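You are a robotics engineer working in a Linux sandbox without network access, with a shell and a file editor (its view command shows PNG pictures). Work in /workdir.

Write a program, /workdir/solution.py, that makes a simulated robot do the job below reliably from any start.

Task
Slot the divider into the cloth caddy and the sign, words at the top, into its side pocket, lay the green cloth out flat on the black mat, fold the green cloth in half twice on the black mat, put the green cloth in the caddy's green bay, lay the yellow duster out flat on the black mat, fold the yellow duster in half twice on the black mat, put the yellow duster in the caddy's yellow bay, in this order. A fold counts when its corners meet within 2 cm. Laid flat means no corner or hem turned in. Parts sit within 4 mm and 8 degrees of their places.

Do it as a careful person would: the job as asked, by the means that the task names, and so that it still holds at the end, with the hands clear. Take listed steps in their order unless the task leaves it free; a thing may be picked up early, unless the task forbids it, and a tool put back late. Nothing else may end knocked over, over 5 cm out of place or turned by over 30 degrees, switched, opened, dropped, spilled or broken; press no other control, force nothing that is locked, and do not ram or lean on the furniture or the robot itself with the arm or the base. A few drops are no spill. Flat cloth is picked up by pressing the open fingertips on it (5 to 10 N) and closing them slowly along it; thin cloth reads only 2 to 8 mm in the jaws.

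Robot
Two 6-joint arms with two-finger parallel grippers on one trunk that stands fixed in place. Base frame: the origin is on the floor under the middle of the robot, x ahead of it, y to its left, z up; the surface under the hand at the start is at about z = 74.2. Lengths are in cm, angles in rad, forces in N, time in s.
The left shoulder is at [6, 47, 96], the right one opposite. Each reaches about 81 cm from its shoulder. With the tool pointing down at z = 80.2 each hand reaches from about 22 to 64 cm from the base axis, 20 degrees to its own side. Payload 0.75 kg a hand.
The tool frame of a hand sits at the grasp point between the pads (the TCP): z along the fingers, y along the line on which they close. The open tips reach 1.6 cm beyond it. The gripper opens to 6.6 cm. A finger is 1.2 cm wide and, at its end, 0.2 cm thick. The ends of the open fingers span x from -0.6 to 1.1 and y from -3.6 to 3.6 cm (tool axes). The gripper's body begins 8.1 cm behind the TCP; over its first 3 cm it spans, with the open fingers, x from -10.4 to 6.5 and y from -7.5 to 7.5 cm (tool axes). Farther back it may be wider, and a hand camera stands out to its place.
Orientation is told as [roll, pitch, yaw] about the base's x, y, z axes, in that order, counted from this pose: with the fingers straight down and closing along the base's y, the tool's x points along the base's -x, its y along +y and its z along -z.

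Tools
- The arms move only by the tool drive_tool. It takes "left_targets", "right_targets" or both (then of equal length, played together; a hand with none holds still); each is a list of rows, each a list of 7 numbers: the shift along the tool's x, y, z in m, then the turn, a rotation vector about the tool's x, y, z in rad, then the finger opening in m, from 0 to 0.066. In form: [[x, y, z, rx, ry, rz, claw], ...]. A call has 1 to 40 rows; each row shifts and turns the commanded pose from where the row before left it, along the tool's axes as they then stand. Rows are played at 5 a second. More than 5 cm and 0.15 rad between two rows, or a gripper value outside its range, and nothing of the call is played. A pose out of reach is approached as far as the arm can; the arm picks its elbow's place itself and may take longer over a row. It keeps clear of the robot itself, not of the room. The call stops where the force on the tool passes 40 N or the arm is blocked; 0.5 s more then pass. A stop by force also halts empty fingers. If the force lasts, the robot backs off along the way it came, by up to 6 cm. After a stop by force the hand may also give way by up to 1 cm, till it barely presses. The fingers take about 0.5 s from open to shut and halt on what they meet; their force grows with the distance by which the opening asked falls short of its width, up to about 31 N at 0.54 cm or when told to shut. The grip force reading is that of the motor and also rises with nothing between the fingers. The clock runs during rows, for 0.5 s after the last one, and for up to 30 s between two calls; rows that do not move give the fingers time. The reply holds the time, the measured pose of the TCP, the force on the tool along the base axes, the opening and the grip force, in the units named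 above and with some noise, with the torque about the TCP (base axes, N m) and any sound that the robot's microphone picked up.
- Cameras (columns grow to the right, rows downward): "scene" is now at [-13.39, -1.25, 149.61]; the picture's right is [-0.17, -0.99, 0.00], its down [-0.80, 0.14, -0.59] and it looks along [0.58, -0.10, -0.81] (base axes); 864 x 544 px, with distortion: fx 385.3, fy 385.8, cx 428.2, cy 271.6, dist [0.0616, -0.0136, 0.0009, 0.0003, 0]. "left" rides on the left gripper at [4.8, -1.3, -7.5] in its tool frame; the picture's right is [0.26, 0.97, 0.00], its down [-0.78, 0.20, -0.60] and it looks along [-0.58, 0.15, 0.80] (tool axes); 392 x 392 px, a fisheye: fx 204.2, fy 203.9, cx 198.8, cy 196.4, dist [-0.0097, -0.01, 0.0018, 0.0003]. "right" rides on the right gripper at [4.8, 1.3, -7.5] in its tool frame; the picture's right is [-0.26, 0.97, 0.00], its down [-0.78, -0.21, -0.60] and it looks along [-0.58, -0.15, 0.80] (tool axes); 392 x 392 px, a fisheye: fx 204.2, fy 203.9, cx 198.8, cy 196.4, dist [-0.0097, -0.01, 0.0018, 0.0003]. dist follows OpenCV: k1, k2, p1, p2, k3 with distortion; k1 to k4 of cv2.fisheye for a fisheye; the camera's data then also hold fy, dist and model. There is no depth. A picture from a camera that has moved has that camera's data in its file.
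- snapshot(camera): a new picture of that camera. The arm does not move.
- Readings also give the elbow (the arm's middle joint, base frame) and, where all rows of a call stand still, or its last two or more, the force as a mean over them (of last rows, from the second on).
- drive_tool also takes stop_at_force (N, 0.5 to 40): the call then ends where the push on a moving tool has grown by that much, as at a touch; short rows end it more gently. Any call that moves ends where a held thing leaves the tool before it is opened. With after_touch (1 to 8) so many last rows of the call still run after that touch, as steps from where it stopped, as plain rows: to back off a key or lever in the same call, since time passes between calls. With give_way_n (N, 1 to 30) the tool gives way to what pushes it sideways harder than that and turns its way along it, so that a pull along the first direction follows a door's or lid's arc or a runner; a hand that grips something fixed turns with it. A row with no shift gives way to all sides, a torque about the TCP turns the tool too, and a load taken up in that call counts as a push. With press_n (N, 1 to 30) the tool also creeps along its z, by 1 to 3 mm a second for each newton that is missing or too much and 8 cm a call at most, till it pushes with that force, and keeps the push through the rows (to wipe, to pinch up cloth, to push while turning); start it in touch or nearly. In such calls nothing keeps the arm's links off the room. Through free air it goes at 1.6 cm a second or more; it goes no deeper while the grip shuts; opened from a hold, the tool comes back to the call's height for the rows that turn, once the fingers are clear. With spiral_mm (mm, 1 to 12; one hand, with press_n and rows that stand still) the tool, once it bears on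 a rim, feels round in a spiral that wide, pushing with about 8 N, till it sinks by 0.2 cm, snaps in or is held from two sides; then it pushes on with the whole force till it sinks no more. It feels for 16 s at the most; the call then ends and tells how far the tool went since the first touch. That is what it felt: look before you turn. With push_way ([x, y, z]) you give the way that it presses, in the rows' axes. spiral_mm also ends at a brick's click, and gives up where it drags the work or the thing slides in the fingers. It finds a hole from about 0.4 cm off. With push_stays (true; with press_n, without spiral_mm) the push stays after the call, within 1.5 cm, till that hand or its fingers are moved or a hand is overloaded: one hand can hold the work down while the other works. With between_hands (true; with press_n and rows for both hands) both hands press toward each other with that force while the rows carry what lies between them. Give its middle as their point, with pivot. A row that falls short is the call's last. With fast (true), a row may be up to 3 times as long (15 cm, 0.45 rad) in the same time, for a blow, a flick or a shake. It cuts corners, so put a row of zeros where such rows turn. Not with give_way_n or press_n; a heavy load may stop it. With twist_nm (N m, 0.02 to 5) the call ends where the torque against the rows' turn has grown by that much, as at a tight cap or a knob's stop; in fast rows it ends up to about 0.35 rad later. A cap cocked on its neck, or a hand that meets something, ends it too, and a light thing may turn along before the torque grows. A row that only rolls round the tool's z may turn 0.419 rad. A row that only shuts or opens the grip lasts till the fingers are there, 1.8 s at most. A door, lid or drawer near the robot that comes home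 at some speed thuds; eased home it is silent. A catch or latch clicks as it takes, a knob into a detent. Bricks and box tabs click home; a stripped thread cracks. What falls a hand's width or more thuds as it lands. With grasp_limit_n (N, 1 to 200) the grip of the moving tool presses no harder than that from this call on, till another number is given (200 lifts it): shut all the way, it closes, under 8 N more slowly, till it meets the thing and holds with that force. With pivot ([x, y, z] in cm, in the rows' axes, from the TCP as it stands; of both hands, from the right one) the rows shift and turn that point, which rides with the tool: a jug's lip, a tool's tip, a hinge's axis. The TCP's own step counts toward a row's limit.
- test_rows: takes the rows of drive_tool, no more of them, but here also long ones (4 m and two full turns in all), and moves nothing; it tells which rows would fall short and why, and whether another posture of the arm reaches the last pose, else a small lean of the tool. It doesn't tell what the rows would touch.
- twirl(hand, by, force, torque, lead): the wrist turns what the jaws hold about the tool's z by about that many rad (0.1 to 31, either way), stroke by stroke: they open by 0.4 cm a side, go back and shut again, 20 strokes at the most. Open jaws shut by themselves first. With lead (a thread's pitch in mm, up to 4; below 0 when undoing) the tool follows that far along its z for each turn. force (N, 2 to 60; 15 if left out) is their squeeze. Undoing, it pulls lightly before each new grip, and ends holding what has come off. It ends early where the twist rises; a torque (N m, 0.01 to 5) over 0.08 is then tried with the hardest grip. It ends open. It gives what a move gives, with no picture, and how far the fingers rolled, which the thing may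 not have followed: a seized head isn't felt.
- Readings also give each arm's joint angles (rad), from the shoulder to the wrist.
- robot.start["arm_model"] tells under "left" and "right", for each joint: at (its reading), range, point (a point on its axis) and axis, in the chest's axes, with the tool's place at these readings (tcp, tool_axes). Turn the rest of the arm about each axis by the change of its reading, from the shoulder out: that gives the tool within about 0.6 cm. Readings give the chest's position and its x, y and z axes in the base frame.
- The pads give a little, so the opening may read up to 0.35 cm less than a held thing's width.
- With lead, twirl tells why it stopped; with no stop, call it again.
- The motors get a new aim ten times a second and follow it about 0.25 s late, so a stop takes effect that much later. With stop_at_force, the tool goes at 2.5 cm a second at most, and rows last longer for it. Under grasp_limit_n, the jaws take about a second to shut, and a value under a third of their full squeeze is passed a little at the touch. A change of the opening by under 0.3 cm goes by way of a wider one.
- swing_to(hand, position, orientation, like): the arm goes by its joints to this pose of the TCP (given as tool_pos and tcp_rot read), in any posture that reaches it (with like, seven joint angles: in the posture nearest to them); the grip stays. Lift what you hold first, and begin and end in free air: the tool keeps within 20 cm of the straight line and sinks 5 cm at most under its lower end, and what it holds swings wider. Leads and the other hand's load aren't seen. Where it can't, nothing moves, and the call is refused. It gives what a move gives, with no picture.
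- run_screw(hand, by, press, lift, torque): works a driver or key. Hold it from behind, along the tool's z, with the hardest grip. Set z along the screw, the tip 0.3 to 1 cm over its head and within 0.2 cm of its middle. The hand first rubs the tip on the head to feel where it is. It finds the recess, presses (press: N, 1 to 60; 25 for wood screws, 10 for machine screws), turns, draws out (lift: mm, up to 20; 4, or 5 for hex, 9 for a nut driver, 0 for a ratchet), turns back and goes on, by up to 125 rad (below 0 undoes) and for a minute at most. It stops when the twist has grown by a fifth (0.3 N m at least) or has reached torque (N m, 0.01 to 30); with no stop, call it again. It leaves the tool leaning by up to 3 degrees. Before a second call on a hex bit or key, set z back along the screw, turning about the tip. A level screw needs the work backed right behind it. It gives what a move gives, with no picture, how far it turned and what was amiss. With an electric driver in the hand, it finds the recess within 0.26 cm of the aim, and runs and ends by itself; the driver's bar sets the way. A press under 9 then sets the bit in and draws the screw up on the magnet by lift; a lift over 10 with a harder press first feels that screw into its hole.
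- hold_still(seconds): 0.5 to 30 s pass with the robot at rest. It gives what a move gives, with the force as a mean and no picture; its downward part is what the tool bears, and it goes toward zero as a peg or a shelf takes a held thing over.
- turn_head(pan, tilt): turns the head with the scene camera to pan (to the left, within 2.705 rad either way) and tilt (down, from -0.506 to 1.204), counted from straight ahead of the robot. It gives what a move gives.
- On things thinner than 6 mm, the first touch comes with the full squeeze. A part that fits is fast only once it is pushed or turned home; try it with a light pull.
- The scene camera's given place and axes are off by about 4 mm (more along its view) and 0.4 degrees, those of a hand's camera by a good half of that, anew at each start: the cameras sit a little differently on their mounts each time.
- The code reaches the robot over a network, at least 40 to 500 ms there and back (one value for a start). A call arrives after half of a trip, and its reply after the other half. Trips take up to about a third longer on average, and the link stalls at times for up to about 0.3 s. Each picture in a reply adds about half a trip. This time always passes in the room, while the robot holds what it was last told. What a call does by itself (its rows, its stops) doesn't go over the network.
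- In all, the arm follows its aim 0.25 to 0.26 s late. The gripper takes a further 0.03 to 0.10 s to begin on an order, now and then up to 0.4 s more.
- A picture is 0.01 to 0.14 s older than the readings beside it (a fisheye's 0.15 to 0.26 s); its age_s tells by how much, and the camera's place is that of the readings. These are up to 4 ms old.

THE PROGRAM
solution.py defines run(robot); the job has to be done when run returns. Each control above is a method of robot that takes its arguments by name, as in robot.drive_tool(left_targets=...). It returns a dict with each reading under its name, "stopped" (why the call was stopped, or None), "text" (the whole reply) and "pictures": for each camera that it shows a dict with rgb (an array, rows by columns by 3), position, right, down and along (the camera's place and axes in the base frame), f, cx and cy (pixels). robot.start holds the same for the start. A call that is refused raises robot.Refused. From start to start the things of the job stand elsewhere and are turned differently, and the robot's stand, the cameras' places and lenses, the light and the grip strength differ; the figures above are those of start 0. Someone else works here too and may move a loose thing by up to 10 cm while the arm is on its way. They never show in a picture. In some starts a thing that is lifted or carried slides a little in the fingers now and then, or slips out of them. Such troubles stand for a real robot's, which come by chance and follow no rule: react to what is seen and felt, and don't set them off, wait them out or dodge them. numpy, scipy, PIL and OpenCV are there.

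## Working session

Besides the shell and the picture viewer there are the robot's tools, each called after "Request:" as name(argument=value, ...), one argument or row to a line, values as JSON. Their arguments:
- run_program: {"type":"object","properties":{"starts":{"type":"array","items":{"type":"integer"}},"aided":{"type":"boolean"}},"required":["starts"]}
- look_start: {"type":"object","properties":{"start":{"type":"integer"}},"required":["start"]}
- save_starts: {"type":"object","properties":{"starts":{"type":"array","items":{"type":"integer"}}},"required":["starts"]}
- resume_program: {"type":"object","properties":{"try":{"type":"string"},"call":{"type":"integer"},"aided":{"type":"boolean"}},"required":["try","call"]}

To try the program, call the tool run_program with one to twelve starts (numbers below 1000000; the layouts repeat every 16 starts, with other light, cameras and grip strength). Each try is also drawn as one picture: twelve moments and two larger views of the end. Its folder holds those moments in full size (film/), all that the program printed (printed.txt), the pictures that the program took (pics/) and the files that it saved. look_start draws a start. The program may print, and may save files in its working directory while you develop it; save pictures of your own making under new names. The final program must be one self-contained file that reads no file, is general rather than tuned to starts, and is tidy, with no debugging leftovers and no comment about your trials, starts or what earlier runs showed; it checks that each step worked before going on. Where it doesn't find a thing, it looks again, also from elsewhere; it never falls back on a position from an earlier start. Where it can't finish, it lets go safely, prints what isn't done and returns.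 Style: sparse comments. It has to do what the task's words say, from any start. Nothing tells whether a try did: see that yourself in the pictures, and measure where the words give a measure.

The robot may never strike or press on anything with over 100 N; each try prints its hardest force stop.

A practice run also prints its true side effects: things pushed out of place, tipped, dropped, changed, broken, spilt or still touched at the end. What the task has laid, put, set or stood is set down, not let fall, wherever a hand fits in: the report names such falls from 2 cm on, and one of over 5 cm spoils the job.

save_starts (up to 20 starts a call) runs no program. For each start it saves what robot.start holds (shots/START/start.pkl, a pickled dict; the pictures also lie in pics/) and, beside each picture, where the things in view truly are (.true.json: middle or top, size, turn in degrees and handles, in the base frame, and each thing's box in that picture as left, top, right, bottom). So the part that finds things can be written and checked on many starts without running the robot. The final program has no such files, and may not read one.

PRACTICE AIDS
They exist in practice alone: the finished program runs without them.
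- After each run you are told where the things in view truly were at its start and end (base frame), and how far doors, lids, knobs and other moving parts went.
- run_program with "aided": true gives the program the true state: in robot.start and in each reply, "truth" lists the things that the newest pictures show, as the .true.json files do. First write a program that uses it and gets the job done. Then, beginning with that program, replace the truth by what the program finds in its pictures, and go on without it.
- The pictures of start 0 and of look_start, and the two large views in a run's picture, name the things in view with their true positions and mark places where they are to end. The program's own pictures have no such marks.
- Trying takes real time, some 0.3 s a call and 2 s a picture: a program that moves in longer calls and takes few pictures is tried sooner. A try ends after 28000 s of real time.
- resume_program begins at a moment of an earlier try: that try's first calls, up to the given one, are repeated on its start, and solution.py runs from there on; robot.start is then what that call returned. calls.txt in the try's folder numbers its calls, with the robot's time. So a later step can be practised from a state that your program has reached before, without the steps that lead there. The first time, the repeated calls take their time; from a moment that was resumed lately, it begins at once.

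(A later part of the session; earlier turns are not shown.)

View /workdir/v/a.png

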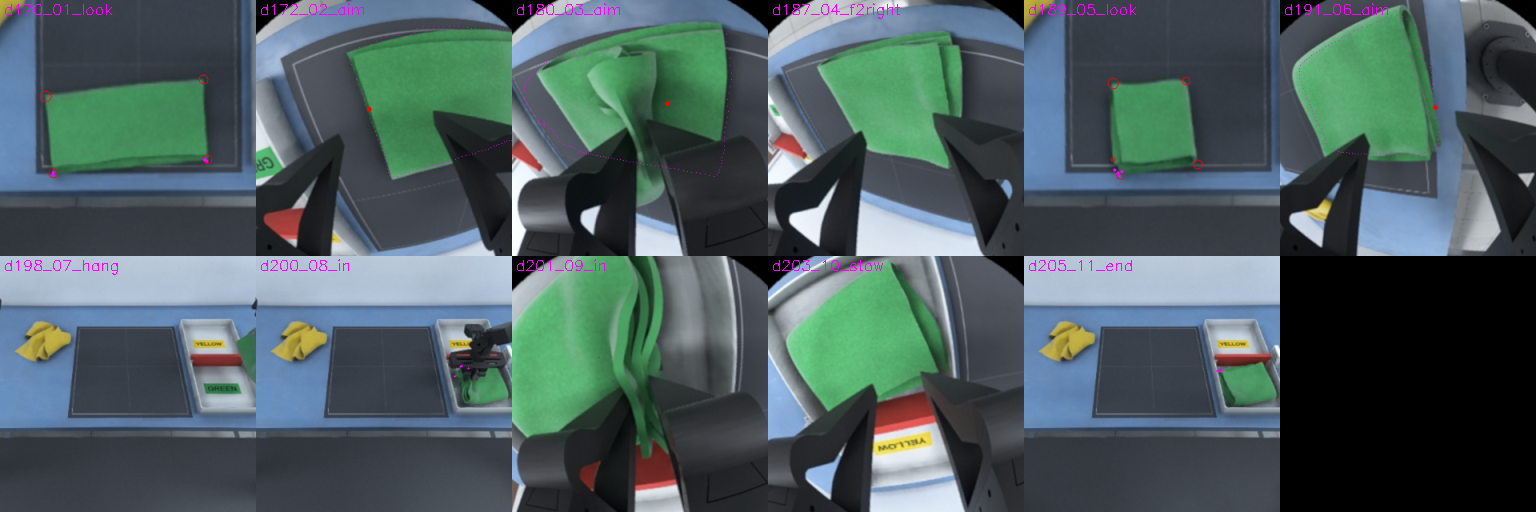

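```bash
cd /workdir; ls; wc -l src/*.py dev/*.py; cat b.sh; cat src/a_geom.py src/c_arm.py
```

```text
__pycache__
b.sh
dev
pics
runs
shots
solution.py
src
start0
v
   106 src/a_geom.py
   130 src/b_edges.py
   307 src/c_arm.py
   220 src/d_world.py
   284 src/e_plates.py
    87 src/f_outline.py
   167 src/g_hands.py
   167 src/h_spread.py
   144 src/i_fold.py
   112 dev/dbg.py
    12 dev/m.py
    36 dev/p_calib.py
    30 dev/p_contact.py
     6 dev/p_e.py
    16 dev/p_look.py
     8 dev/p_plates.py
    10 dev/p_play.py
    13 dev/p_x.py
    18 dev/t1.py
    20 dev/t10.py
     9 dev/t2.py
    35 dev/t3.py
    45 dev/t4.py
    45 dev/t5.py
    54 dev/t6.py
    15 dev/t7.py
    17 dev/t8.py
    11 dev/t9.py
    19 dev/util.py
    67 dev/x.py
    36 dev/x2.py
  2246 total
#!/bin/bash
cd /workdir; cat src/[a-y]_*.py dev/dbg.py dev/$1.py > solution.py; python -m py_compile solution.py
import re
from itertools import product

import cv2
import numpy as np
from scipy import ndimage as ndi
from scipy.optimize import least_squares
from scipy.spatial.transform import Rotation

UP = np.array([0.0, 0.0, 1.0])
POINT_DOWN = np.diag([-1.0, 1.0, -1.0])


def unit(v):
    v = np.asarray(v, float)
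    return v / np.maximum(np.linalg.norm(v, axis=-1, keepdims=True), 1e-9)


def norm(v):
    return float(np.linalg.norm(v))


def turn(vector):
    return cv2.Rodrigues(np.asarray(vector, float))[0]


def turn_of(matrix):
    return Rotation.from_matrix(matrix).as_rotvec()


def wrap(angle, period=2 * np.pi):
    return (angle + period / 2) % period - period / 2


def at(xy, z):
    xy = np.asarray(xy, float)[..., :2]
    return np.concatenate([xy, np.broadcast_to(z, xy.shape[:-1])[..., None]], -1)


def heading(angle):
    return np.array([np.cos(angle), np.sin(angle)])


def angle_of(v):
    return float(np.arctan2(v[1], v[0]))


def left_of(v):
    return np.array([-v[1], v[0]])


class View:
    """A picture with its camera model."""

    def __init__(self, picture):
        self.rgb = np.asarray(picture["rgb"])
        self.pos = np.array(picture["position"], float)
        u, _, vt = np.linalg.svd(np.array([picture[k] for k in ("right", "down", "along")], float).T)
        self.axes = u @ vt
        self.focal = np.array([picture["f"], picture.get("fy", picture["f"])], float)
        self.centre = np.array([picture["cx"], picture["cy"]], float)
        self.dist = np.array(picture["dist"], float)
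        self.fisheye = picture["model"] == "fisheye"

    def project(self, points, pos=None, axes=None):
        p = (np.asarray(points, float) - (self.pos if pos is None else pos)) @ (self.axes if axes is None else axes)
        k = self.dist
        if self.fisheye:
            r = np.maximum(np.hypot(p[..., 0], p[..., 1]), 1e-9)
            t = np.arctan2(r, p[..., 2])
            s = np.minimum(t * t, 3.0)
            xy = p[..., :2] * (t * (1 + s * (k[0] + s * (k[1] + s * (k[2] + s * k[3])))) / r)[..., None]
        else:
            x, y = np.moveaxis(p[..., :2] / np.maximum(p[..., 2:], 1e-3), -1, 0)
            s = np.minimum(x * x + y * y, 3.0)
            g = 1 + s * (k[0] + s * (k[1] + s * k[4]))
            xy = np.stack([x * g + 2 * k[2] * x * y + k[3] * (s + 2 * x * x),
                           y * g + k[2] * (s + 2 * y * y) + 2 * k[3] * x * y], -1)
        return xy * self.focal + self.centre

    def rays(self, pixels):
        pixels = np.asarray(pixels, float)
        xy = (pixels.reshape(-1, 2) - self.centre) / self.focal
        k = self.dist
        if self.fisheye:
            r = np.maximum(np.linalg.norm(xy, axis=1), 1e-9)
            t = r
            for _ in range(5):
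                s = t * t
                t = r / (1 + s * (k[0] + s * (k[1] + s * (k[2] + s * k[3]))))
            d = np.c_[xy * (np.sin(t) / r)[:, None], np.cos(t)]
        else:
            d = unit(at(cv2.undistortPoints(xy[:, None], np.eye(3), k)[:, 0], 1.0))
        return (d @ self.axes.T).reshape(pixels.shape[:-1] + (3,))

    def on_plane(self, pixels, z):
        d = self.rays(pixels)
        return self.pos + d * ((z - self.pos[2]) / np.minimum(d[..., 2], -0.02))[..., None]


def sample(image, pixels, outside=0.0):
    pixels = np.asarray(pixels, np.float32)
    grid = pixels if pixels.ndim == 3 else pixels.reshape(-1, 1, 2)
    out = cv2.remap(image, np.ascontiguousarray(grid), None, cv2.INTER_LINEAR,
                    borderMode=cv2.BORDER_CONSTANT, borderValue=(outside,) * 3)
    return out.reshape(pixels.shape[:-1] + image.shape[2:])


SURFACE = 74.2
TIP = 1.6
OPEN = 6.6
ROW_TIME = 0.2
TRIM_LIMIT = np.array([3.0] * 3 + [0.15] * 3)


class Pose:
    """A rigid frame; for a hand also the finger opening."""

    def __init__(self, pos, axes=np.eye(3), grip=None):
        self.pos, self.axes, self.grip = np.array(pos, float), np.array(axes, float), grip

    def __matmul__(self, other):
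        if isinstance(other, Pose):
            return Pose(self.pos + self.axes @ other.pos, self.axes @ other.axes)
        return np.asarray(other, float) @ self.axes.T + self.pos

    def inverse(self):
        return Pose(-self.pos @ self.axes, self.axes.T)

    def shifted(self, by, grip=None):
        return Pose(self.pos + by, self.axes, self.grip if grip is None else grip)

    def raised(self, by, grip=None):
        return self.shifted(UP * by, grip)

    def opened(self, grip):
        return Pose(self.pos, self.axes, grip)

    def twisted(self, twist):
        return Pose(self.pos + twist[:3], turn(twist[3:]) @ self.axes, self.grip)

    def twist_to(self, other):
        return np.r_[other.pos - self.pos, turn_of(other.axes @ self.axes.T)]

    @property
    def yaw(self):
        return angle_of(self.axes[:, 0])

    @property
    def facing(self):
        """Heading of a hand."""
        return angle_of(-left_of(self.axes[:, 1]))

    @property
    def tip(self):
        return self.pos + TIP * self.axes[:, 2]


def level(xy, z, yaw):
    return Pose(at(xy, z), turn(UP * yaw))


def hand_axes(yaw, lean=0.0, cant=0.0):
    """Fingers down and closing across the heading yaw; they lean towards that heading and cant to its left."""
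    return turn(UP * yaw) @ turn([cant, 0, 0]) @ turn([0, -lean, 0]) @ POINT_DOWN


def tips_at(tip, axes, grip=None):
    return Pose(tip - TIP * axes[:, 2], axes, grip)


class Arm:
    """One arm: its reach, its command, and how its true pose differs from the read one."""

    SPREAD = np.r_[[0.04] * 6, [0.5, 0.5, 0.15], [0.2] * 3, [0.004] * 3]
    LOOSENESS = np.diag([0.08] * 3 + [0.003] * 3) ** 2
    FRICTION = np.array([4.0, 10.0, 5.5, 1.0, 1.0, 5.0]) / 1000

    def __init__(self, name, start):
        self.name = name
        model = start["arm_model"][name]
        points = np.array(model["point"]) + start["chest position"]
        self.shoulder = points[1]
        self.side = np.sign(self.shoulder[1])
        self.upper, self.fore = norm(points[3] - points[1]), norm(points[5] - points[3])
        self.hand = norm(np.array(model["tcp"]) + start["chest position"] - points[5])
        self.information, self.evidence = np.diag(self.SPREAD ** -2), np.zeros(len(self.SPREAD))
        self.offsets = self.evidence.copy()
        self.update(start)
        self.aim = self.sent = self.read.opened(min(self.width, OPEN))
        self.trim, self.lead = np.zeros(6), np.zeros(6)

    def update(self, reply):
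        axes = Rotation.from_euler("xyz", reply[self.name + "_tcp_rot"]).as_matrix() @ POINT_DOWN
        self.read = Pose(reply[self.name + "_tool_pos"], axes)
        self.width = reply[self.name + "_grip_width"]
        self.force = np.array(reply.get(self.name + "_mean force", reply[self.name + "_force"]))

    def links(self, pose):
        wrist = pose.pos - self.hand * pose.axes[:, 2]
        span = wrist - self.shoulder
        out, far = unit(at(span, 0.0)), norm(span)
        rise = np.arcsin(span[2] / far) + np.arccos(
            np.clip((self.upper ** 2 + far ** 2 - self.fore ** 2) / (2 * self.upper * far), -1, 1))
        return out, rise, self.shoulder + self.upper * (np.cos(rise) * out + np.sin(rise) * UP), wrist

    def roll(self, pose):
        """Angle of the last joint."""
        _, _, elbow, wrist = self.links(pose)
        hinge = unit(np.cross(wrist - elbow, pose.axes[:, 2]))
        return float(np.arctan2(hinge @ pose.axes[:, 0], hinge @ pose.axes[:, 1]))

    def slack(self, pose):
        """How far, in cm, the pose lies inside the arm's comfortable range."""
        out, rise, elbow, wrist = self.links(pose)
        fore, z = unit(wrist - elbow), pose.axes[:, 2]
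        bend, hinge = np.arccos(np.clip(fore @ z, -1, 1)), unit(np.cross(fore, z))
        span = norm(wrist - self.shoulder)
        return float(min(self.upper + self.fore - 0.6 - span, span - 16, 12 * (rise - 0.19), 12 * (bend - 0.25),
                         12 * (2.1 - bend), 8 * (2.8 - abs(self.roll(pose))), 8 * (hinge @ np.cross(UP, out) - 0.2)))

    def error_basis(self, pose):
        """Twists of the tool (first nine) and its camera (all) per unit of each unknown offset."""
        out, _, elbow, wrist = self.links(pose)
        across, fore, z = np.cross(UP, out), unit(wrist - elbow), pose.axes[:, 2]
        joints = ((UP, self.shoulder), (across, self.shoulder), (across, elbow), (fore, wrist),
                  (unit(np.cross(fore, z)), wrist), (z, wrist))
        lens = pose @ [4.8, -1.3 * self.side, -7.5]
        turns = [np.r_[np.cross(a, pose.pos - p), a] for a, p in joints + tuple((a, lens) for a in pose.axes.T)]
        shifts = [np.r_[a, 0, 0, 0] for a in (*np.eye(3), *pose.axes.T)]
        return np.array(turns[:6] + shifts + turns[6:]).T

    def error(self, read):
        return self.error_basis(read)[:, :9] @ self.offsets[:9]

    def learn(self, twist, covariance):
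        basis, weight = self.error_basis(self.read), np.linalg.inv(covariance + self.LOOSENESS)
        self.information = self.information + basis.T @ weight @ basis
        self.evidence = self.evidence + basis.T @ weight @ twist
        self.offsets = np.linalg.solve(self.information, self.evidence)

    def to_read(self, pose):
        guess = pose.twisted(-self.error(pose))
        return pose.twisted(-self.error(guess))

    @property
    def pose(self):
        return self.read.twisted(self.error(self.read))

    @property
    def goal(self):
        return self.aim.twisted(self.error(self.aim))

    def reaches(self, *poses, slack=0.0):
        error = self.error(poses[0]) if self.slack(poses[0]) > -6 else np.zeros(6)
        return all(self.slack(p.twisted(-error)) >= slack for p in poses)

    def reaching(self, tip, yaw, lean=0.0, cant=0.0, grip=None, slack=0.5):
        """Pose with the fingertips at tip, leaning and canted as little more than asked as the reach allows."""
        low = tip[2] < SURFACE + 5
        options = [(abs(l - lean) + 1.6 * abs(c - cant) + (l - lean) ** 2, l, c)
                   for l in lean + np.arange(-0.5, 1.3, 0.05) for c in cant + np.arange(-0.7, 0.75, 0.1)
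                   if np.hypot(l, c) < (0.7 if low else 1.35)]
        error, best = self.error(tips_at(tip, hand_axes(yaw, lean, cant))), (-np.inf, None)
        for _, l, c in sorted(options):
            pose = tips_at(tip, hand_axes(yaw, l, c), grip)
            room = self.slack(pose.twisted(-error))
            if room >= slack:
                return pose
            best = max(best, (room, pose), key=lambda b: b[0])
        return best[1]

    def bearing(self, point):
        return angle_of(np.asarray(point)[:2] - self.shoulder[:2])

    def between(self, a, b, share):
        """Pose on the way from a to b, turning the way that the last joint allows."""
        turning = wrap(angle_of(b.axes[:, 1]) - angle_of(a.axes[:, 1]))
        if abs(turning) > 1.0 and min(-a.axes[2, 2], -b.axes[2, 2]) > 0.4:
            expected = self.roll(a) - self.roll(b) + wrap(self.bearing(b.pos) - self.bearing(a.pos))
            turning = expected + wrap(turning - expected)
        rest = turn_of(turn(-UP * turning) @ b.axes @ a.axes.T)
        return Pose(a.pos + share * (b.pos - a.pos), turn(UP * turning * share) @ turn(rest * share) @ a.axes,
                    a.grip + share * (b.grip - a.grip)), abs(turning) + norm(rest)

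    def overcome(self, twist, pose):
        """Leads each joint's command by its friction, the way that it is to move."""
        jacobian = self.error_basis(pose)[:, :6]
        step = np.linalg.solve(jacobian, twist)
        self.lead = np.clip(self.lead + 5 * np.sign(step) * np.maximum(np.abs(step) - 3e-4, 0), -self.FRICTION, self.FRICTION)
        return jacobian @ self.lead

    def row_to(self, pose):
        command = pose.twisted(self.trim + self.overcome(self.aim.twist_to(pose), pose))
        shift, spin = (command.pos - self.sent.pos) @ self.sent.axes, turn_of(self.sent.axes.T @ command.axes)
        shift, spin = shift * min(1.0, 4.95 / max(norm(shift), 1e-9)), spin * min(1.0, 0.148 / max(norm(spin), 1e-9))
        self.aim, self.sent = pose, self.sent @ Pose(shift, turn(spin))
        return [float(v) for v in (*(shift / 100), *spin, np.clip(pose.grip, 0, OPEN) / 100)]

    def resume(self, sent, grip):
        self.sent, self.aim = sent, self.read.opened(grip)

    def body(self, grip):
        """Points on the outside of the hand, in the tool's frame."""
        fingers = [[x, side * (grip / 2 + y), z] for side in (-1, 1) for z, wide, thick in
                   ((TIP, 0.6, 0.2), (0, 0.8, 1.0), (-1.5, 1.0, 1.8), (-3, 1.3, 3.2), (-4.5, 1.8, 4.2), (-6.5, 2.0, 4.2))
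                   for x in (-wide, wide) for y in (0, thick)]
        rail = [[x, y, z] for x in (-3.5, 3.5) for y in np.linspace(-7.5, 7.5, 7) for z in (-8.1, -11.5)]
        camera = [[x, y - 1.3 * self.side, z] for x in (3.5, 6.5) for y in (-1.4, 1.4) for z in (-6.4, -9)]
        bracket = [[x, y, z] for x in (-7, -10.4) for y in (-2.5, 2.5) for z in (-8.1, -12)]
        wrist = [[x, y, z] for x in (-3, 3) for y in (-3.5, 3.5) for z in (-15, -19, -23)]
        return np.array(fingers + rail + camera + bracket + wrist)


class Rig:
    """Moves both arms in true coordinates."""

    def __init__(self, robot):
        self.robot = robot
        self.left, self.right = Arm("left", robot.start), Arm("right", robot.start)
        self.arms = (self.left, self.right)
        self.reply = robot.start

    def other(self, arm):
        return self.right if arm is self.left else self.left

    def note(self, reply):
        self.reply = reply
        for arm in self.arms:
            arm.update(reply)

    def play(self, paths, **options):
        """Plays lists of read poses as rows; gives the reason if it was stopped."""
        for first in range(0, max(len(p) for p in paths.values()), 40):
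            rows, trails, grips = {}, {}, {}
            for arm, path in paths.items():
                rows[arm.name + "_targets"], trails[arm], grips[arm] = [], [arm.sent], [arm.aim.grip]
                for pose in path[first:first + 40]:
                    rows[arm.name + "_targets"].append(arm.row_to(pose))
                    trails[arm].append(arm.sent)
                    grips[arm].append(pose.grip)
            self.note(self.robot.drive_tool(**rows, **options))
            stopped = self.reply["stopped"]
            for arm in paths:
                number = re.search(r"row (\d+)", stopped or "")
                row = min(int(number.group(1)), len(trails[arm]) - 1) if number else len(trails[arm]) - 1
                if stopped and "row's line" in stopped:
                    end = trails[arm][row]
                    way = unit(end.pos - trails[arm][row - 1].pos)
                    arm.resume(end.shifted(way * ((arm.read.pos - end.pos) @ way)), grips[arm][row])
                elif stopped or arm.name + " hand out of reach" in self.reply["text"]:
                    arm.resume(arm.read, grips[arm][row])
                elif "press_n" in options:
                    way = arm.sent.axes @ options["push_way"]
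                    arm.resume(arm.sent.shifted(way * ((arm.read.pos - arm.sent.pos) @ way + 0.4)), grips[arm][row])
            if stopped:
                return stopped
        return None

    def press(self, paths, force, **options):
        """Plays the paths while the hands press down."""
        way = unit(sum(-UP @ arm.sent.axes for arm in paths))
        return self.play(paths, press_n=force, push_way=[float(v) for v in way], **options)

    def move(self, paths, speed=20.0, grip_speed=12.0, rest=0, **options):
        """Moves hands together through equally many true poses; speed (cm/s) may be given per leg."""
        paths = {arm: [p] if isinstance(p, Pose) else list(p) for arm, p in paths.items()}
        legs = max(len(p) for p in paths.values())
        steps = {arm: [arm.aim] for arm in paths}
        for leg, pace in enumerate(np.broadcast_to(speed, legs)):
            ends, count = {}, 1
            for arm, path in paths.items():
                a, b = steps[arm][-1], arm.to_read(path[min(leg, len(path) - 1)])
                ends[arm] = a, b.opened(a.grip if b.grip is None else b.grip)
                count = max(count, norm(b.pos - a.pos) / (pace * ROW_TIME), arm.between(*ends[arm], 0)[1] / 0.13,
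                            abs(ends[arm][1].grip - a.grip) / (grip_speed * ROW_TIME))
            count = int(np.ceil(count))
            for arm, (a, b) in ends.items():
                steps[arm] += [arm.between(a, b, k / count)[0] for k in range(1, count + 1)]
        return self.play({arm: s[1:] + [s[-1]] * rest for arm, s in steps.items()}, **options)

    def settle(self, *arms, within=0.2, angle=0.025, rounds=3, weights=(1, 1, 1)):
        """Trims the command in free air until the hands rest where they are aimed."""
        for _ in range(rounds):
            paths = {}
            for arm in arms:
                miss = arm.read.twist_to(arm.aim)
                if norm(miss[:3] * weights) > within or norm(miss[3:]) > angle:
                    miss *= min(0.8, 1.5 / max(norm(miss[:3]), 1e-6), 0.1 / max(norm(miss[3:]), 1e-6))
                    arm.trim = np.clip(arm.trim + miss, -TRIM_LIMIT, TRIM_LIMIT)
                    arm.overcome(miss, arm.aim)
                    paths[arm] = [arm.aim] * 2
            if not paths or self.play(paths):
                break

    def grip(self, openings, speed=12.0, rest=1, **options):
        count = max(int(np.ceil(abs(o - arm.aim.grip) / (speed * ROW_TIME))) for arm, o in openings.items())
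        return self.play({arm: [arm.aim.opened(g) for g in np.r_[np.linspace(arm.aim.grip, o, count + 1)[1:], [o] * rest]]
                          for arm, o in openings.items()}, **options)

    def parked(self, arm):
        return Pose(at(arm.shoulder + [21, -3 * arm.side, 0], SURFACE + 28), hand_axes(0.0), OPEN)

    def park(self, *arms):
        paths = {}
        for arm in arms or self.arms:
            here, home = arm.goal, self.parked(arm)
            if norm(here.pos - home.pos) > 3:
                inward = unit(at(arm.shoulder - here.pos, 0.0))
                rise = max(SURFACE + 16 - here.pos[2], 0.0)
                paths[arm] = [here.raised(rise / 2), here.shifted(UP * rise + inward * rise / 3), home]
        if paths:
            self.move(paths, 22)
```

```bash
cd /workdir; cat src/b_edges.py src/d_world.py
```

```text
TABLE, DARK, WHITE, GREEN, YELLOW, RED = (1 << k for k in range(6))
ANY = 255
TABLE_COLOUR = np.array([117.0, 143.0, 175.0])


def table_colour(rgb):
    r, g, b = np.moveaxis(cv2.blur(rgb, (5, 5))[::3, ::3].astype(float) + 1, -1, 0)
    blue, share = np.log(b / r), (g - r) / np.maximum(b - r, 1)
    likely = (blue > 0.2) & (blue < 0.8) & (share > 0.25) & (share < 0.75) & (g > 75) & (b < 252)
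    if likely.sum() < 400:
        return None
    likely &= blue > np.percentile(blue[likely], 85) - 0.12
    return np.array([np.median(c[likely]) for c in (r, g, b)])


def classify(rgb, table):
    """Bit mask of colour classes, after balancing the picture on the table's blue."""
    smooth = cv2.GaussianBlur(rgb.astype(np.float32), (0, 0), 0.6) * (TABLE_COLOUR / table).astype(np.float32)
    r, g, b = np.moveaxis(np.log(smooth + 6), -1, 0)
    light = smooth.mean(-1)
    green = (g - r > 0.2) & (g - b > 0.13)
    yellow = (r - b > 0.42) & (g - b > 0.33) & (r - g > -0.06) & (r - g < 0.42) & (light > 30)
    red = (r - g > 0.5) & (r - b > 0.5) & (light > 25)
    blue = (b - r > 0.22) & (b > g) & (light > 70)
    plain = ~(green | yellow | red | blue)
    out = np.zeros(light.shape, np.uint8)
    for bit, where in ((TABLE, blue), (GREEN, green), (YELLOW, yellow), (RED, red),
                       (DARK, plain & (light <= 100)), (WHITE, plain & (light > 100))):
        out[where] = bit
    return out


class Edges:
    """Points along model edges, with the colour classes expected on their two sides."""

    FIELDS = ("points", "along", "outward", "inner", "outer", "weight")

    def __init__(self, *parts):
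        for field in self.FIELDS:
            setattr(self, field, np.concatenate([getattr(p, field) for p in parts]) if parts else None)

    @staticmethod
    def line(a, b, outward, inner, outer, step=1.0, weight=1.0):
        a, b = np.asarray(a, float), np.asarray(b, float)
        n = max(2, int(norm(b - a) / step))
        e = Edges()
        e.points = a + np.linspace(0, 1, n + 2)[1:-1, None] * (b - a)
        e.along, e.outward = np.tile(unit(b - a), (n, 1)), np.tile(unit(outward), (n, 1))
        e.inner, e.outer, e.weight = np.full(n, inner, np.uint8), np.full(n, outer, np.uint8), np.full(n, weight)
        return e

    @staticmethod
    def rectangle(centre, size, inner, outer, step=1.0, weight=1.0):
        half = np.array([size[0], size[1], 0]) / 2
        parts = []
        for axis in (0, 1):
            side, out = np.eye(3)[1 - axis] * half, np.eye(3)[axis]
            for sign in (-1, 1):
                middle = np.asarray(centre) + sign * out * half
                parts.append(Edges.line(middle - side, middle + side, sign * out, inner, outer, step, weight))
        return Edges(*parts)

    @staticmethod
    def silhouette(centre, size, eye, inner, outer, step=1.0, weight=1.0, foot=1.0):
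        """Outline of a box as seen from eye; foot weighs its bottom edges."""
        half, parts, e = np.asarray(size) / 2, [], np.eye(3)
        eye = np.asarray(eye) - centre
        for i, j, k in ((0, 1, 2), (0, 2, 1), (1, 2, 0)):
            for si in (-1, 1):
                for sj in (-1, 1):
                    if (si * eye[i] > half[i]) != (sj * eye[j] > half[j]):
                        middle = centre + si * half[i] * e[i] + sj * half[j] * e[j]
                        parts.append(Edges.line(middle - half[k] * e[k], middle + half[k] * e[k], middle - centre, inner,
                                                outer, step, weight * (foot if j == 2 and sj < 0 else 1.0)))
        return Edges(*parts)

    def moved(self, pos, axes):
        e = Edges(self)
        e.points, e.along, e.outward = self.points @ axes.T + pos, self.along @ axes.T, self.outward @ axes.T
        return e


def find_edges(view, edges, project, reach):
    """Searches across each model edge; gives the pixels found, the edge normals and which were found."""
    pixels = project(edges.points)
    along = unit(project(edges.points + 0.05 * edges.along) - pixels)
    normal = np.stack([-along[:, 1], along[:, 0]], 1)
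    normal *= np.where(((project(edges.points + 0.05 * edges.outward) - pixels) * normal).sum(1) < 0, -1, 1)[:, None]
    offsets = np.arange(-reach - 3, reach + 4)
    grid = (pixels[:, None] + offsets[:, None] * normal[:, None]).astype(np.float32)
    classes = cv2.remap(view.classes, grid, None, cv2.INTER_NEAREST, borderMode=cv2.BORDER_CONSTANT)
    inner, outer = (classes & edges.inner[:, None]) > 0, (classes & edges.outer[:, None]) > 0
    n = 2 * reach + 1
    score = sum(inner[:, k:k + n].astype(float) for k in (0, 1, 2)) + sum(outer[:, k:k + n] for k in (4, 5, 6))
    score = np.where(inner[:, 1:1 + n] & outer[:, 5:5 + n], score, 0) - np.abs(offsets[3:-3]) / (reach + 1.0)
    rough = pixels + offsets[3:-3][score.argmax(1)][:, None] * normal
    fine = np.arange(-2.5, 2.6, 0.5)
    colour = view.rgb.astype(np.float32)
    for _ in range(2):
        grid = rough[:, None] + fine[:, None] * normal[:, None]
        profile = sum(sample(colour, grid + k * along[:, None]) for k in (-1, 0, 1)) / 3
        a, b = profile[:, :2].mean(1), profile[:, -2:].mean(1)
        contrast = np.maximum(((a - b) ** 2).sum(1), 1e-6)
        share = np.clip(((profile - b[:, None]) * (a - b)[:, None]).sum(2) / contrast[:, None], 0, 1)
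        rough = rough + ((share - 0.5).sum(1) * 0.5)[:, None] * normal
    return rough, normal, (score.max(1) >= 4) & (contrast > 25 ** 2)


def fit_edges(view, model, projector, x, spread, reaches):
    """Fits parameters x so that model(x), drawn by projector(x), lies on the picture's edges."""
    x, prior, spread = np.array(x, float), np.array(x, float), np.asarray(spread, float)
    for reach in reaches:
        edges = model(x)
        pixels, normal, found = find_edges(view, edges, projector(x), reach)
        points, pixels, normal, weight = edges.points[found], pixels[found], normal[found], edges.weight[found]
        if len(points) < 6:
            return x, 0, np.diag(spread ** 2)

        def misfit(p):
            return ((projector(p)(points) - pixels) * normal).sum(1)

        for scale in np.maximum(reach * np.array([0.6, 0.35, 0.2, 0.15]), 0.5):
            r = misfit(x)
            jac = np.stack([(misfit(x + 1e-4 * d) - r) / 1e-4 for d in np.eye(len(x))], 1)
            w = weight / (1 + (r / scale) ** 2) ** 2 / (2.0 + 2 * scale) ** 2
            information = jac.T @ (jac * w[:, None]) + np.diag(spread ** -2)
            x = x - np.linalg.solve(information, jac.T @ (w * r) + (x - prior) / spread ** 2)
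    return x, int((np.abs(misfit(x)) < 1.2).sum()), np.linalg.inv(information)


MAT_SIZE = (39.0, 37.0)
TRAY_SIZE = (37.64, 18.64, 4.0)
TRAY_FLOOR = 0.2
BAY_OFFSET = {GREEN: -9.6, YELLOW: 9.62}
LABEL_SIZE = (3.96, 10.97)
FINGER = ((1.9, -0.9, 0.9, 0.5), (-2.5, -1.3, 1.5, 2.6), (-3.5, -1.5, 2.3, 4.5), (-6, -2.2, 2.3, 5), (-9, -2.5, 2.0, 5))


class Trouble(Exception):
    pass


def blobs(mask, least):
    """Connected regions of at least so many pixels, largest first."""
    count, labels, stats, _ = cv2.connectedComponentsWithStats(mask.astype(np.uint8), connectivity=4)
    order = 1 + np.argsort(-stats[1:, cv2.CC_STAT_AREA])
    return [labels == k for k in order[:12] if stats[k, cv2.CC_STAT_AREA] >= least]


def disc(radius):
    return cv2.getStructuringElement(cv2.MORPH_ELLIPSE, (2 * int(radius) + 1,) * 2)


def morph(mask, operation, radius):
    return cv2.morphologyEx(mask.astype(np.uint8), operation, disc(radius)) > 0


def finger_mask(view, tool, width):
    mask = np.zeros(view.rgb.shape[:2], np.uint8)
    for side in (-1, 1):
        rings = np.array([[[x, side * (width / 2 + y), z] for x, y in ((x0, -0.15), (x1, -0.15), (x1, y1), (x0, y1))]
                          for z, x0, x1, y1 in FINGER])
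        for a, b in zip(rings, rings[1:]):
            for t in np.arange(4) / 4:
                corners = np.vstack([a + (b - a) * t, a + (b - a) * (t + 0.25)])
                cv2.fillConvexPoly(mask, cv2.convexHull(view.project(tool @ corners).astype(np.int32)), 1)
    rows, columns = np.indices(mask.shape)
    return (mask > 0) | (np.hypot(columns - view.centre[0], rows - view.centre[1]) > view.focal[0]) | (
        rows > view.centre[1] + 0.75 * view.focal[1])


class Plan:
    """A top-down grid over the table."""

    def __init__(self, low, high, step):
        self.low, self.step = np.array(low, float), step
        self.xy = np.stack(np.meshgrid(*(np.arange(a, b, step) for a, b in zip(low, high)), indexing="ij"), -1)

    def classes(self, view, z):
        pixels = view.project(at(self.xy, z)).astype(np.float32)
        return cv2.remap(view.classes, pixels, None, cv2.INTER_NEAREST, borderMode=cv2.BORDER_CONSTANT)

    def cell(self, xy):
        return (np.asarray(xy)[..., :2] - self.low) / self.step

    def value(self, grid, xy, outside=0.0):
        return sample(grid.astype(np.float32), self.cell(xy)[..., ::-1], outside)

    def fill(self, polygon):
        mask = np.zeros(self.xy.shape[:2], np.uint8)
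        cv2.fillPoly(mask, [np.round(self.cell(polygon)[:, ::-1] * 8).astype(np.int32)], 1, shift=3)
        return mask > 0

    def distance(self, mask):
        return cv2.distanceTransform((~mask).astype(np.uint8), cv2.DIST_L2, 5) * self.step


def rectangle(pose, size, margin=0.0):
    return (pose @ at(np.array([[-1, -1], [1, -1], [1, 1], [-1, 1]]) * (np.array(size[:2]) / 2 + margin), 0.0))[:, :2]


def planar(pose, x):
    return pose.twisted(np.r_[x[0], x[1], 0, 0, 0, x[2]])


def mat_edges():
    return Edges.rectangle(np.zeros(3), MAT_SIZE, DARK, TABLE, 0.7)


def caddy_edges(eye):
    labels = [Edges.rectangle([x, 0, 0.26], LABEL_SIZE, colour, WHITE, 0.5) for colour, x in BAY_OFFSET.items()]
    return Edges(Edges.silhouette(np.array([0, 0, 1.82]), TRAY_SIZE, eye, WHITE, TABLE | DARK, 0.6, foot=0.05), *labels)


class World:
    """Cameras and the things that stay: table, mat and caddy."""

    def __init__(self, rig):
        self.rig, self.robot = rig, rig.robot
        self.plan = Plan((12, -85), (92, 85), 0.25)
        self.balance = {}
        self.head_error = np.zeros(6)
        self.mat = self.caddy = self.table = None

    def view(self, camera):
        view = View(self.robot.snapshot(camera=camera)["pictures"][camera])
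        colour = table_colour(view.rgb)
        self.balance[camera] = self.balance.get(camera, TABLE_COLOUR) if colour is None else colour
        view.balance = self.balance[camera]
        view.classes = classify(view.rgb, view.balance)
        return view

    def overview(self):
        view = self.view("scene")
        view.pos, view.axes = view.pos + self.head_error[:3], turn(self.head_error[3:]) @ view.axes
        return view

    def landmarks(self, eye):
        return Edges(mat_edges().moved(self.mat.pos, self.mat.axes),
                     caddy_edges(self.caddy.inverse() @ eye).moved(self.caddy.pos, self.caddy.axes))

    def survey(self):
        for pan, tilt in ((0.0, 0.9), (0.0, 1.05), (0.3, 0.85), (-0.3, 0.85)):
            self.rig.note(self.robot.turn_head(pan=pan, tilt=tilt))
            if self.find_fixtures(self.view("scene")):
                return
        raise Trouble("the mat and the caddy were not found")

    def find_fixtures(self, view):
        plan = self.plan
        classes = plan.classes(view, SURFACE)
        blue = blobs(morph(classes == TABLE, cv2.MORPH_OPEN, 2), 1500)
        if not blue:
            return False
        top = cv2.boxPoints(cv2.minAreaRect(plan.xy[np.any(blue, 0)].astype(np.float32)))
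        self.table = plan.fill(top)
        dark = blobs(morph(morph(self.table & (classes == DARK), cv2.MORPH_CLOSE, 2), cv2.MORPH_OPEN, 4), 9000)
        caddy = self.spot_caddy(view)
        if not dark or caddy is None:
            return False
        centre, _, degrees = cv2.minAreaRect(plan.xy[dark[0]].astype(np.float32))
        mat = level(centre, SURFACE, caddy.yaw + wrap(np.radians(degrees) - caddy.yaw, np.pi / 2))
        x, fitted, _ = fit_edges(view, lambda x: mat_edges(), lambda x: lambda p: view.project(planar(mat, x) @ p),
                                 np.zeros(3), [1, 1, 0.05], (8, 4, 2))
        mat, own = planar(mat, x), (mat_edges(), caddy_edges(caddy.inverse() @ view.pos))

        def projector(x):
            # the caddy's points are told from the mat's by their height
            return lambda p: view.project(np.where(p[:, 2:] < -50, planar(mat, x[6:9]) @ (p + 100 * UP), planar(caddy, x[9:]) @ p),
                                          view.pos + x[:3], turn(x[3:6]) @ view.axes)

        both = Edges(own[0].moved(-100 * UP, np.eye(3)), own[1])
        x, fitted, _ = fit_edges(view, lambda x: both, projector, np.zeros(12),
                                 np.r_[[0.8] * 3, [0.012] * 3, [3, 3, 0.1] * 2], (4, 3, 2, 2))
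        self.head_error, self.mat, self.caddy = x[:6], planar(mat, x[6:9]), planar(caddy, x[9:])
        return fitted > 0.5 * len(both.points)

    def spot_caddy(self, view):
        plan = self.plan
        white = blobs(morph(self.table & (plan.classes(view, SURFACE + 2) == WHITE), cv2.MORPH_OPEN, 1), 3000)
        classes = plan.classes(view, SURFACE + TRAY_FLOOR)
        for region in white:
            inside = plan.fill(cv2.convexHull(plan.xy[region].astype(np.float32))[:, 0])
            labels = [blobs(inside & (classes == colour), 200) for colour in (GREEN, YELLOW)]
            if all(labels):
                green, yellow = (plan.xy[found[0]].mean(0) for found in labels)
                return level((green + yellow) / 2, SURFACE, angle_of(yellow - green))
        return None

    def track_caddy(self, view):
        """Follows the caddy in an overview, in case it was moved."""
        edges = caddy_edges(self.caddy.inverse() @ view.pos)
        best = None
        for guess in (self.caddy, self.spot_caddy(view)):
            if guess is not None:
                x, fitted, _ = fit_edges(view, lambda x: edges, lambda x: lambda p: view.project(planar(guess, x) @ p),
                                         np.zeros(3), [2, 2, 0.1], (8, 4, 2, 2))
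                if best is None or fitted > best[0] + 10:
                    best = fitted, planar(guess, x)
        change = self.caddy.twist_to(best[1])
        if best[0] > 70 and (norm(change[:3]) > 0.25 or abs(change[5]) > 0.012):
            self.caddy = best[1]

    def close_up(self, arm, rough=False, learn=True):
        """A picture from a hand, placed by the mat and the caddy where they show."""
        view = self.view(arm.name)
        view.classes[finger_mask(view, arm.read, arm.width)] = 0
        mount = arm.read.inverse() @ Pose(view.pos, view.axes)
        basis = arm.error_basis(arm.read)
        expected = basis @ arm.offsets

        def camera(x):
            return arm.read.twisted(x) @ mount

        def projector(x):
            lens = camera(x)
            return lambda p: view.project(p, lens.pos, lens.axes)

        edges = self.landmarks(camera(expected).pos)
        spread, reaches = ([1.5] * 3 + [0.12] * 3, (32, 20, 12, 6, 3, 2, 2)) if rough else ([1.0] * 3 + [0.04] * 3, (9, 5, 3, 2, 2))
        x, view.fitted, covariance = fit_edges(view, lambda x: edges, projector, expected, spread, reaches)
        view.surprise = x - expected
        plausible = rough or (norm(view.surprise[:3]) < 1.0 and norm(view.surprise[3:]) < 0.05)
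        if view.fitted < (90 if rough else 40) or not plausible:
            x, view.fitted = expected, 0
        elif learn and view.fitted >= 90:
            arm.learn(x, covariance / 12)
        lens = camera(x)
        view.pos, view.axes = lens.pos, lens.axes
        view.tool = arm.pose.twisted(x - basis @ arm.offsets)
        return view

    def calibrate(self):
        rig, mat = self.rig, self.mat.pos
        for arm in rig.arms:
            inward = -arm.side * np.pi / 2
            stations = [(mat[0] - 12, 12, 21, 0.6, 0.15), (mat[0] - 12, 13, 14, 1.0, 0.0), (mat[0] + 4, 19, 15, 0.9, 0.3),
                        (mat[0] - 9, 6, 15, 0.55, 0.4), (mat[0] - 10, 16, 16, 0.15, 0.0)]
            seen = 0
            for x, aside, height, facing, lean in stations:
                pose = Pose([x, mat[1] + arm.side * aside, SURFACE + height], hand_axes(facing * inward, lean), OPEN)
                while not arm.reaches(pose, slack=0.5):
                    pose = pose.shifted(unit(at(arm.shoulder - pose.pos, 0.0)))
                rig.move({arm: pose}, rest=1)
                seen += self.close_up(arm, rough=seen < 3).fitted > 0
            rig.park(arm)
            if seen < 2:
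                raise Trouble(f"the {arm.name} hand's camera did not find the mat")
```

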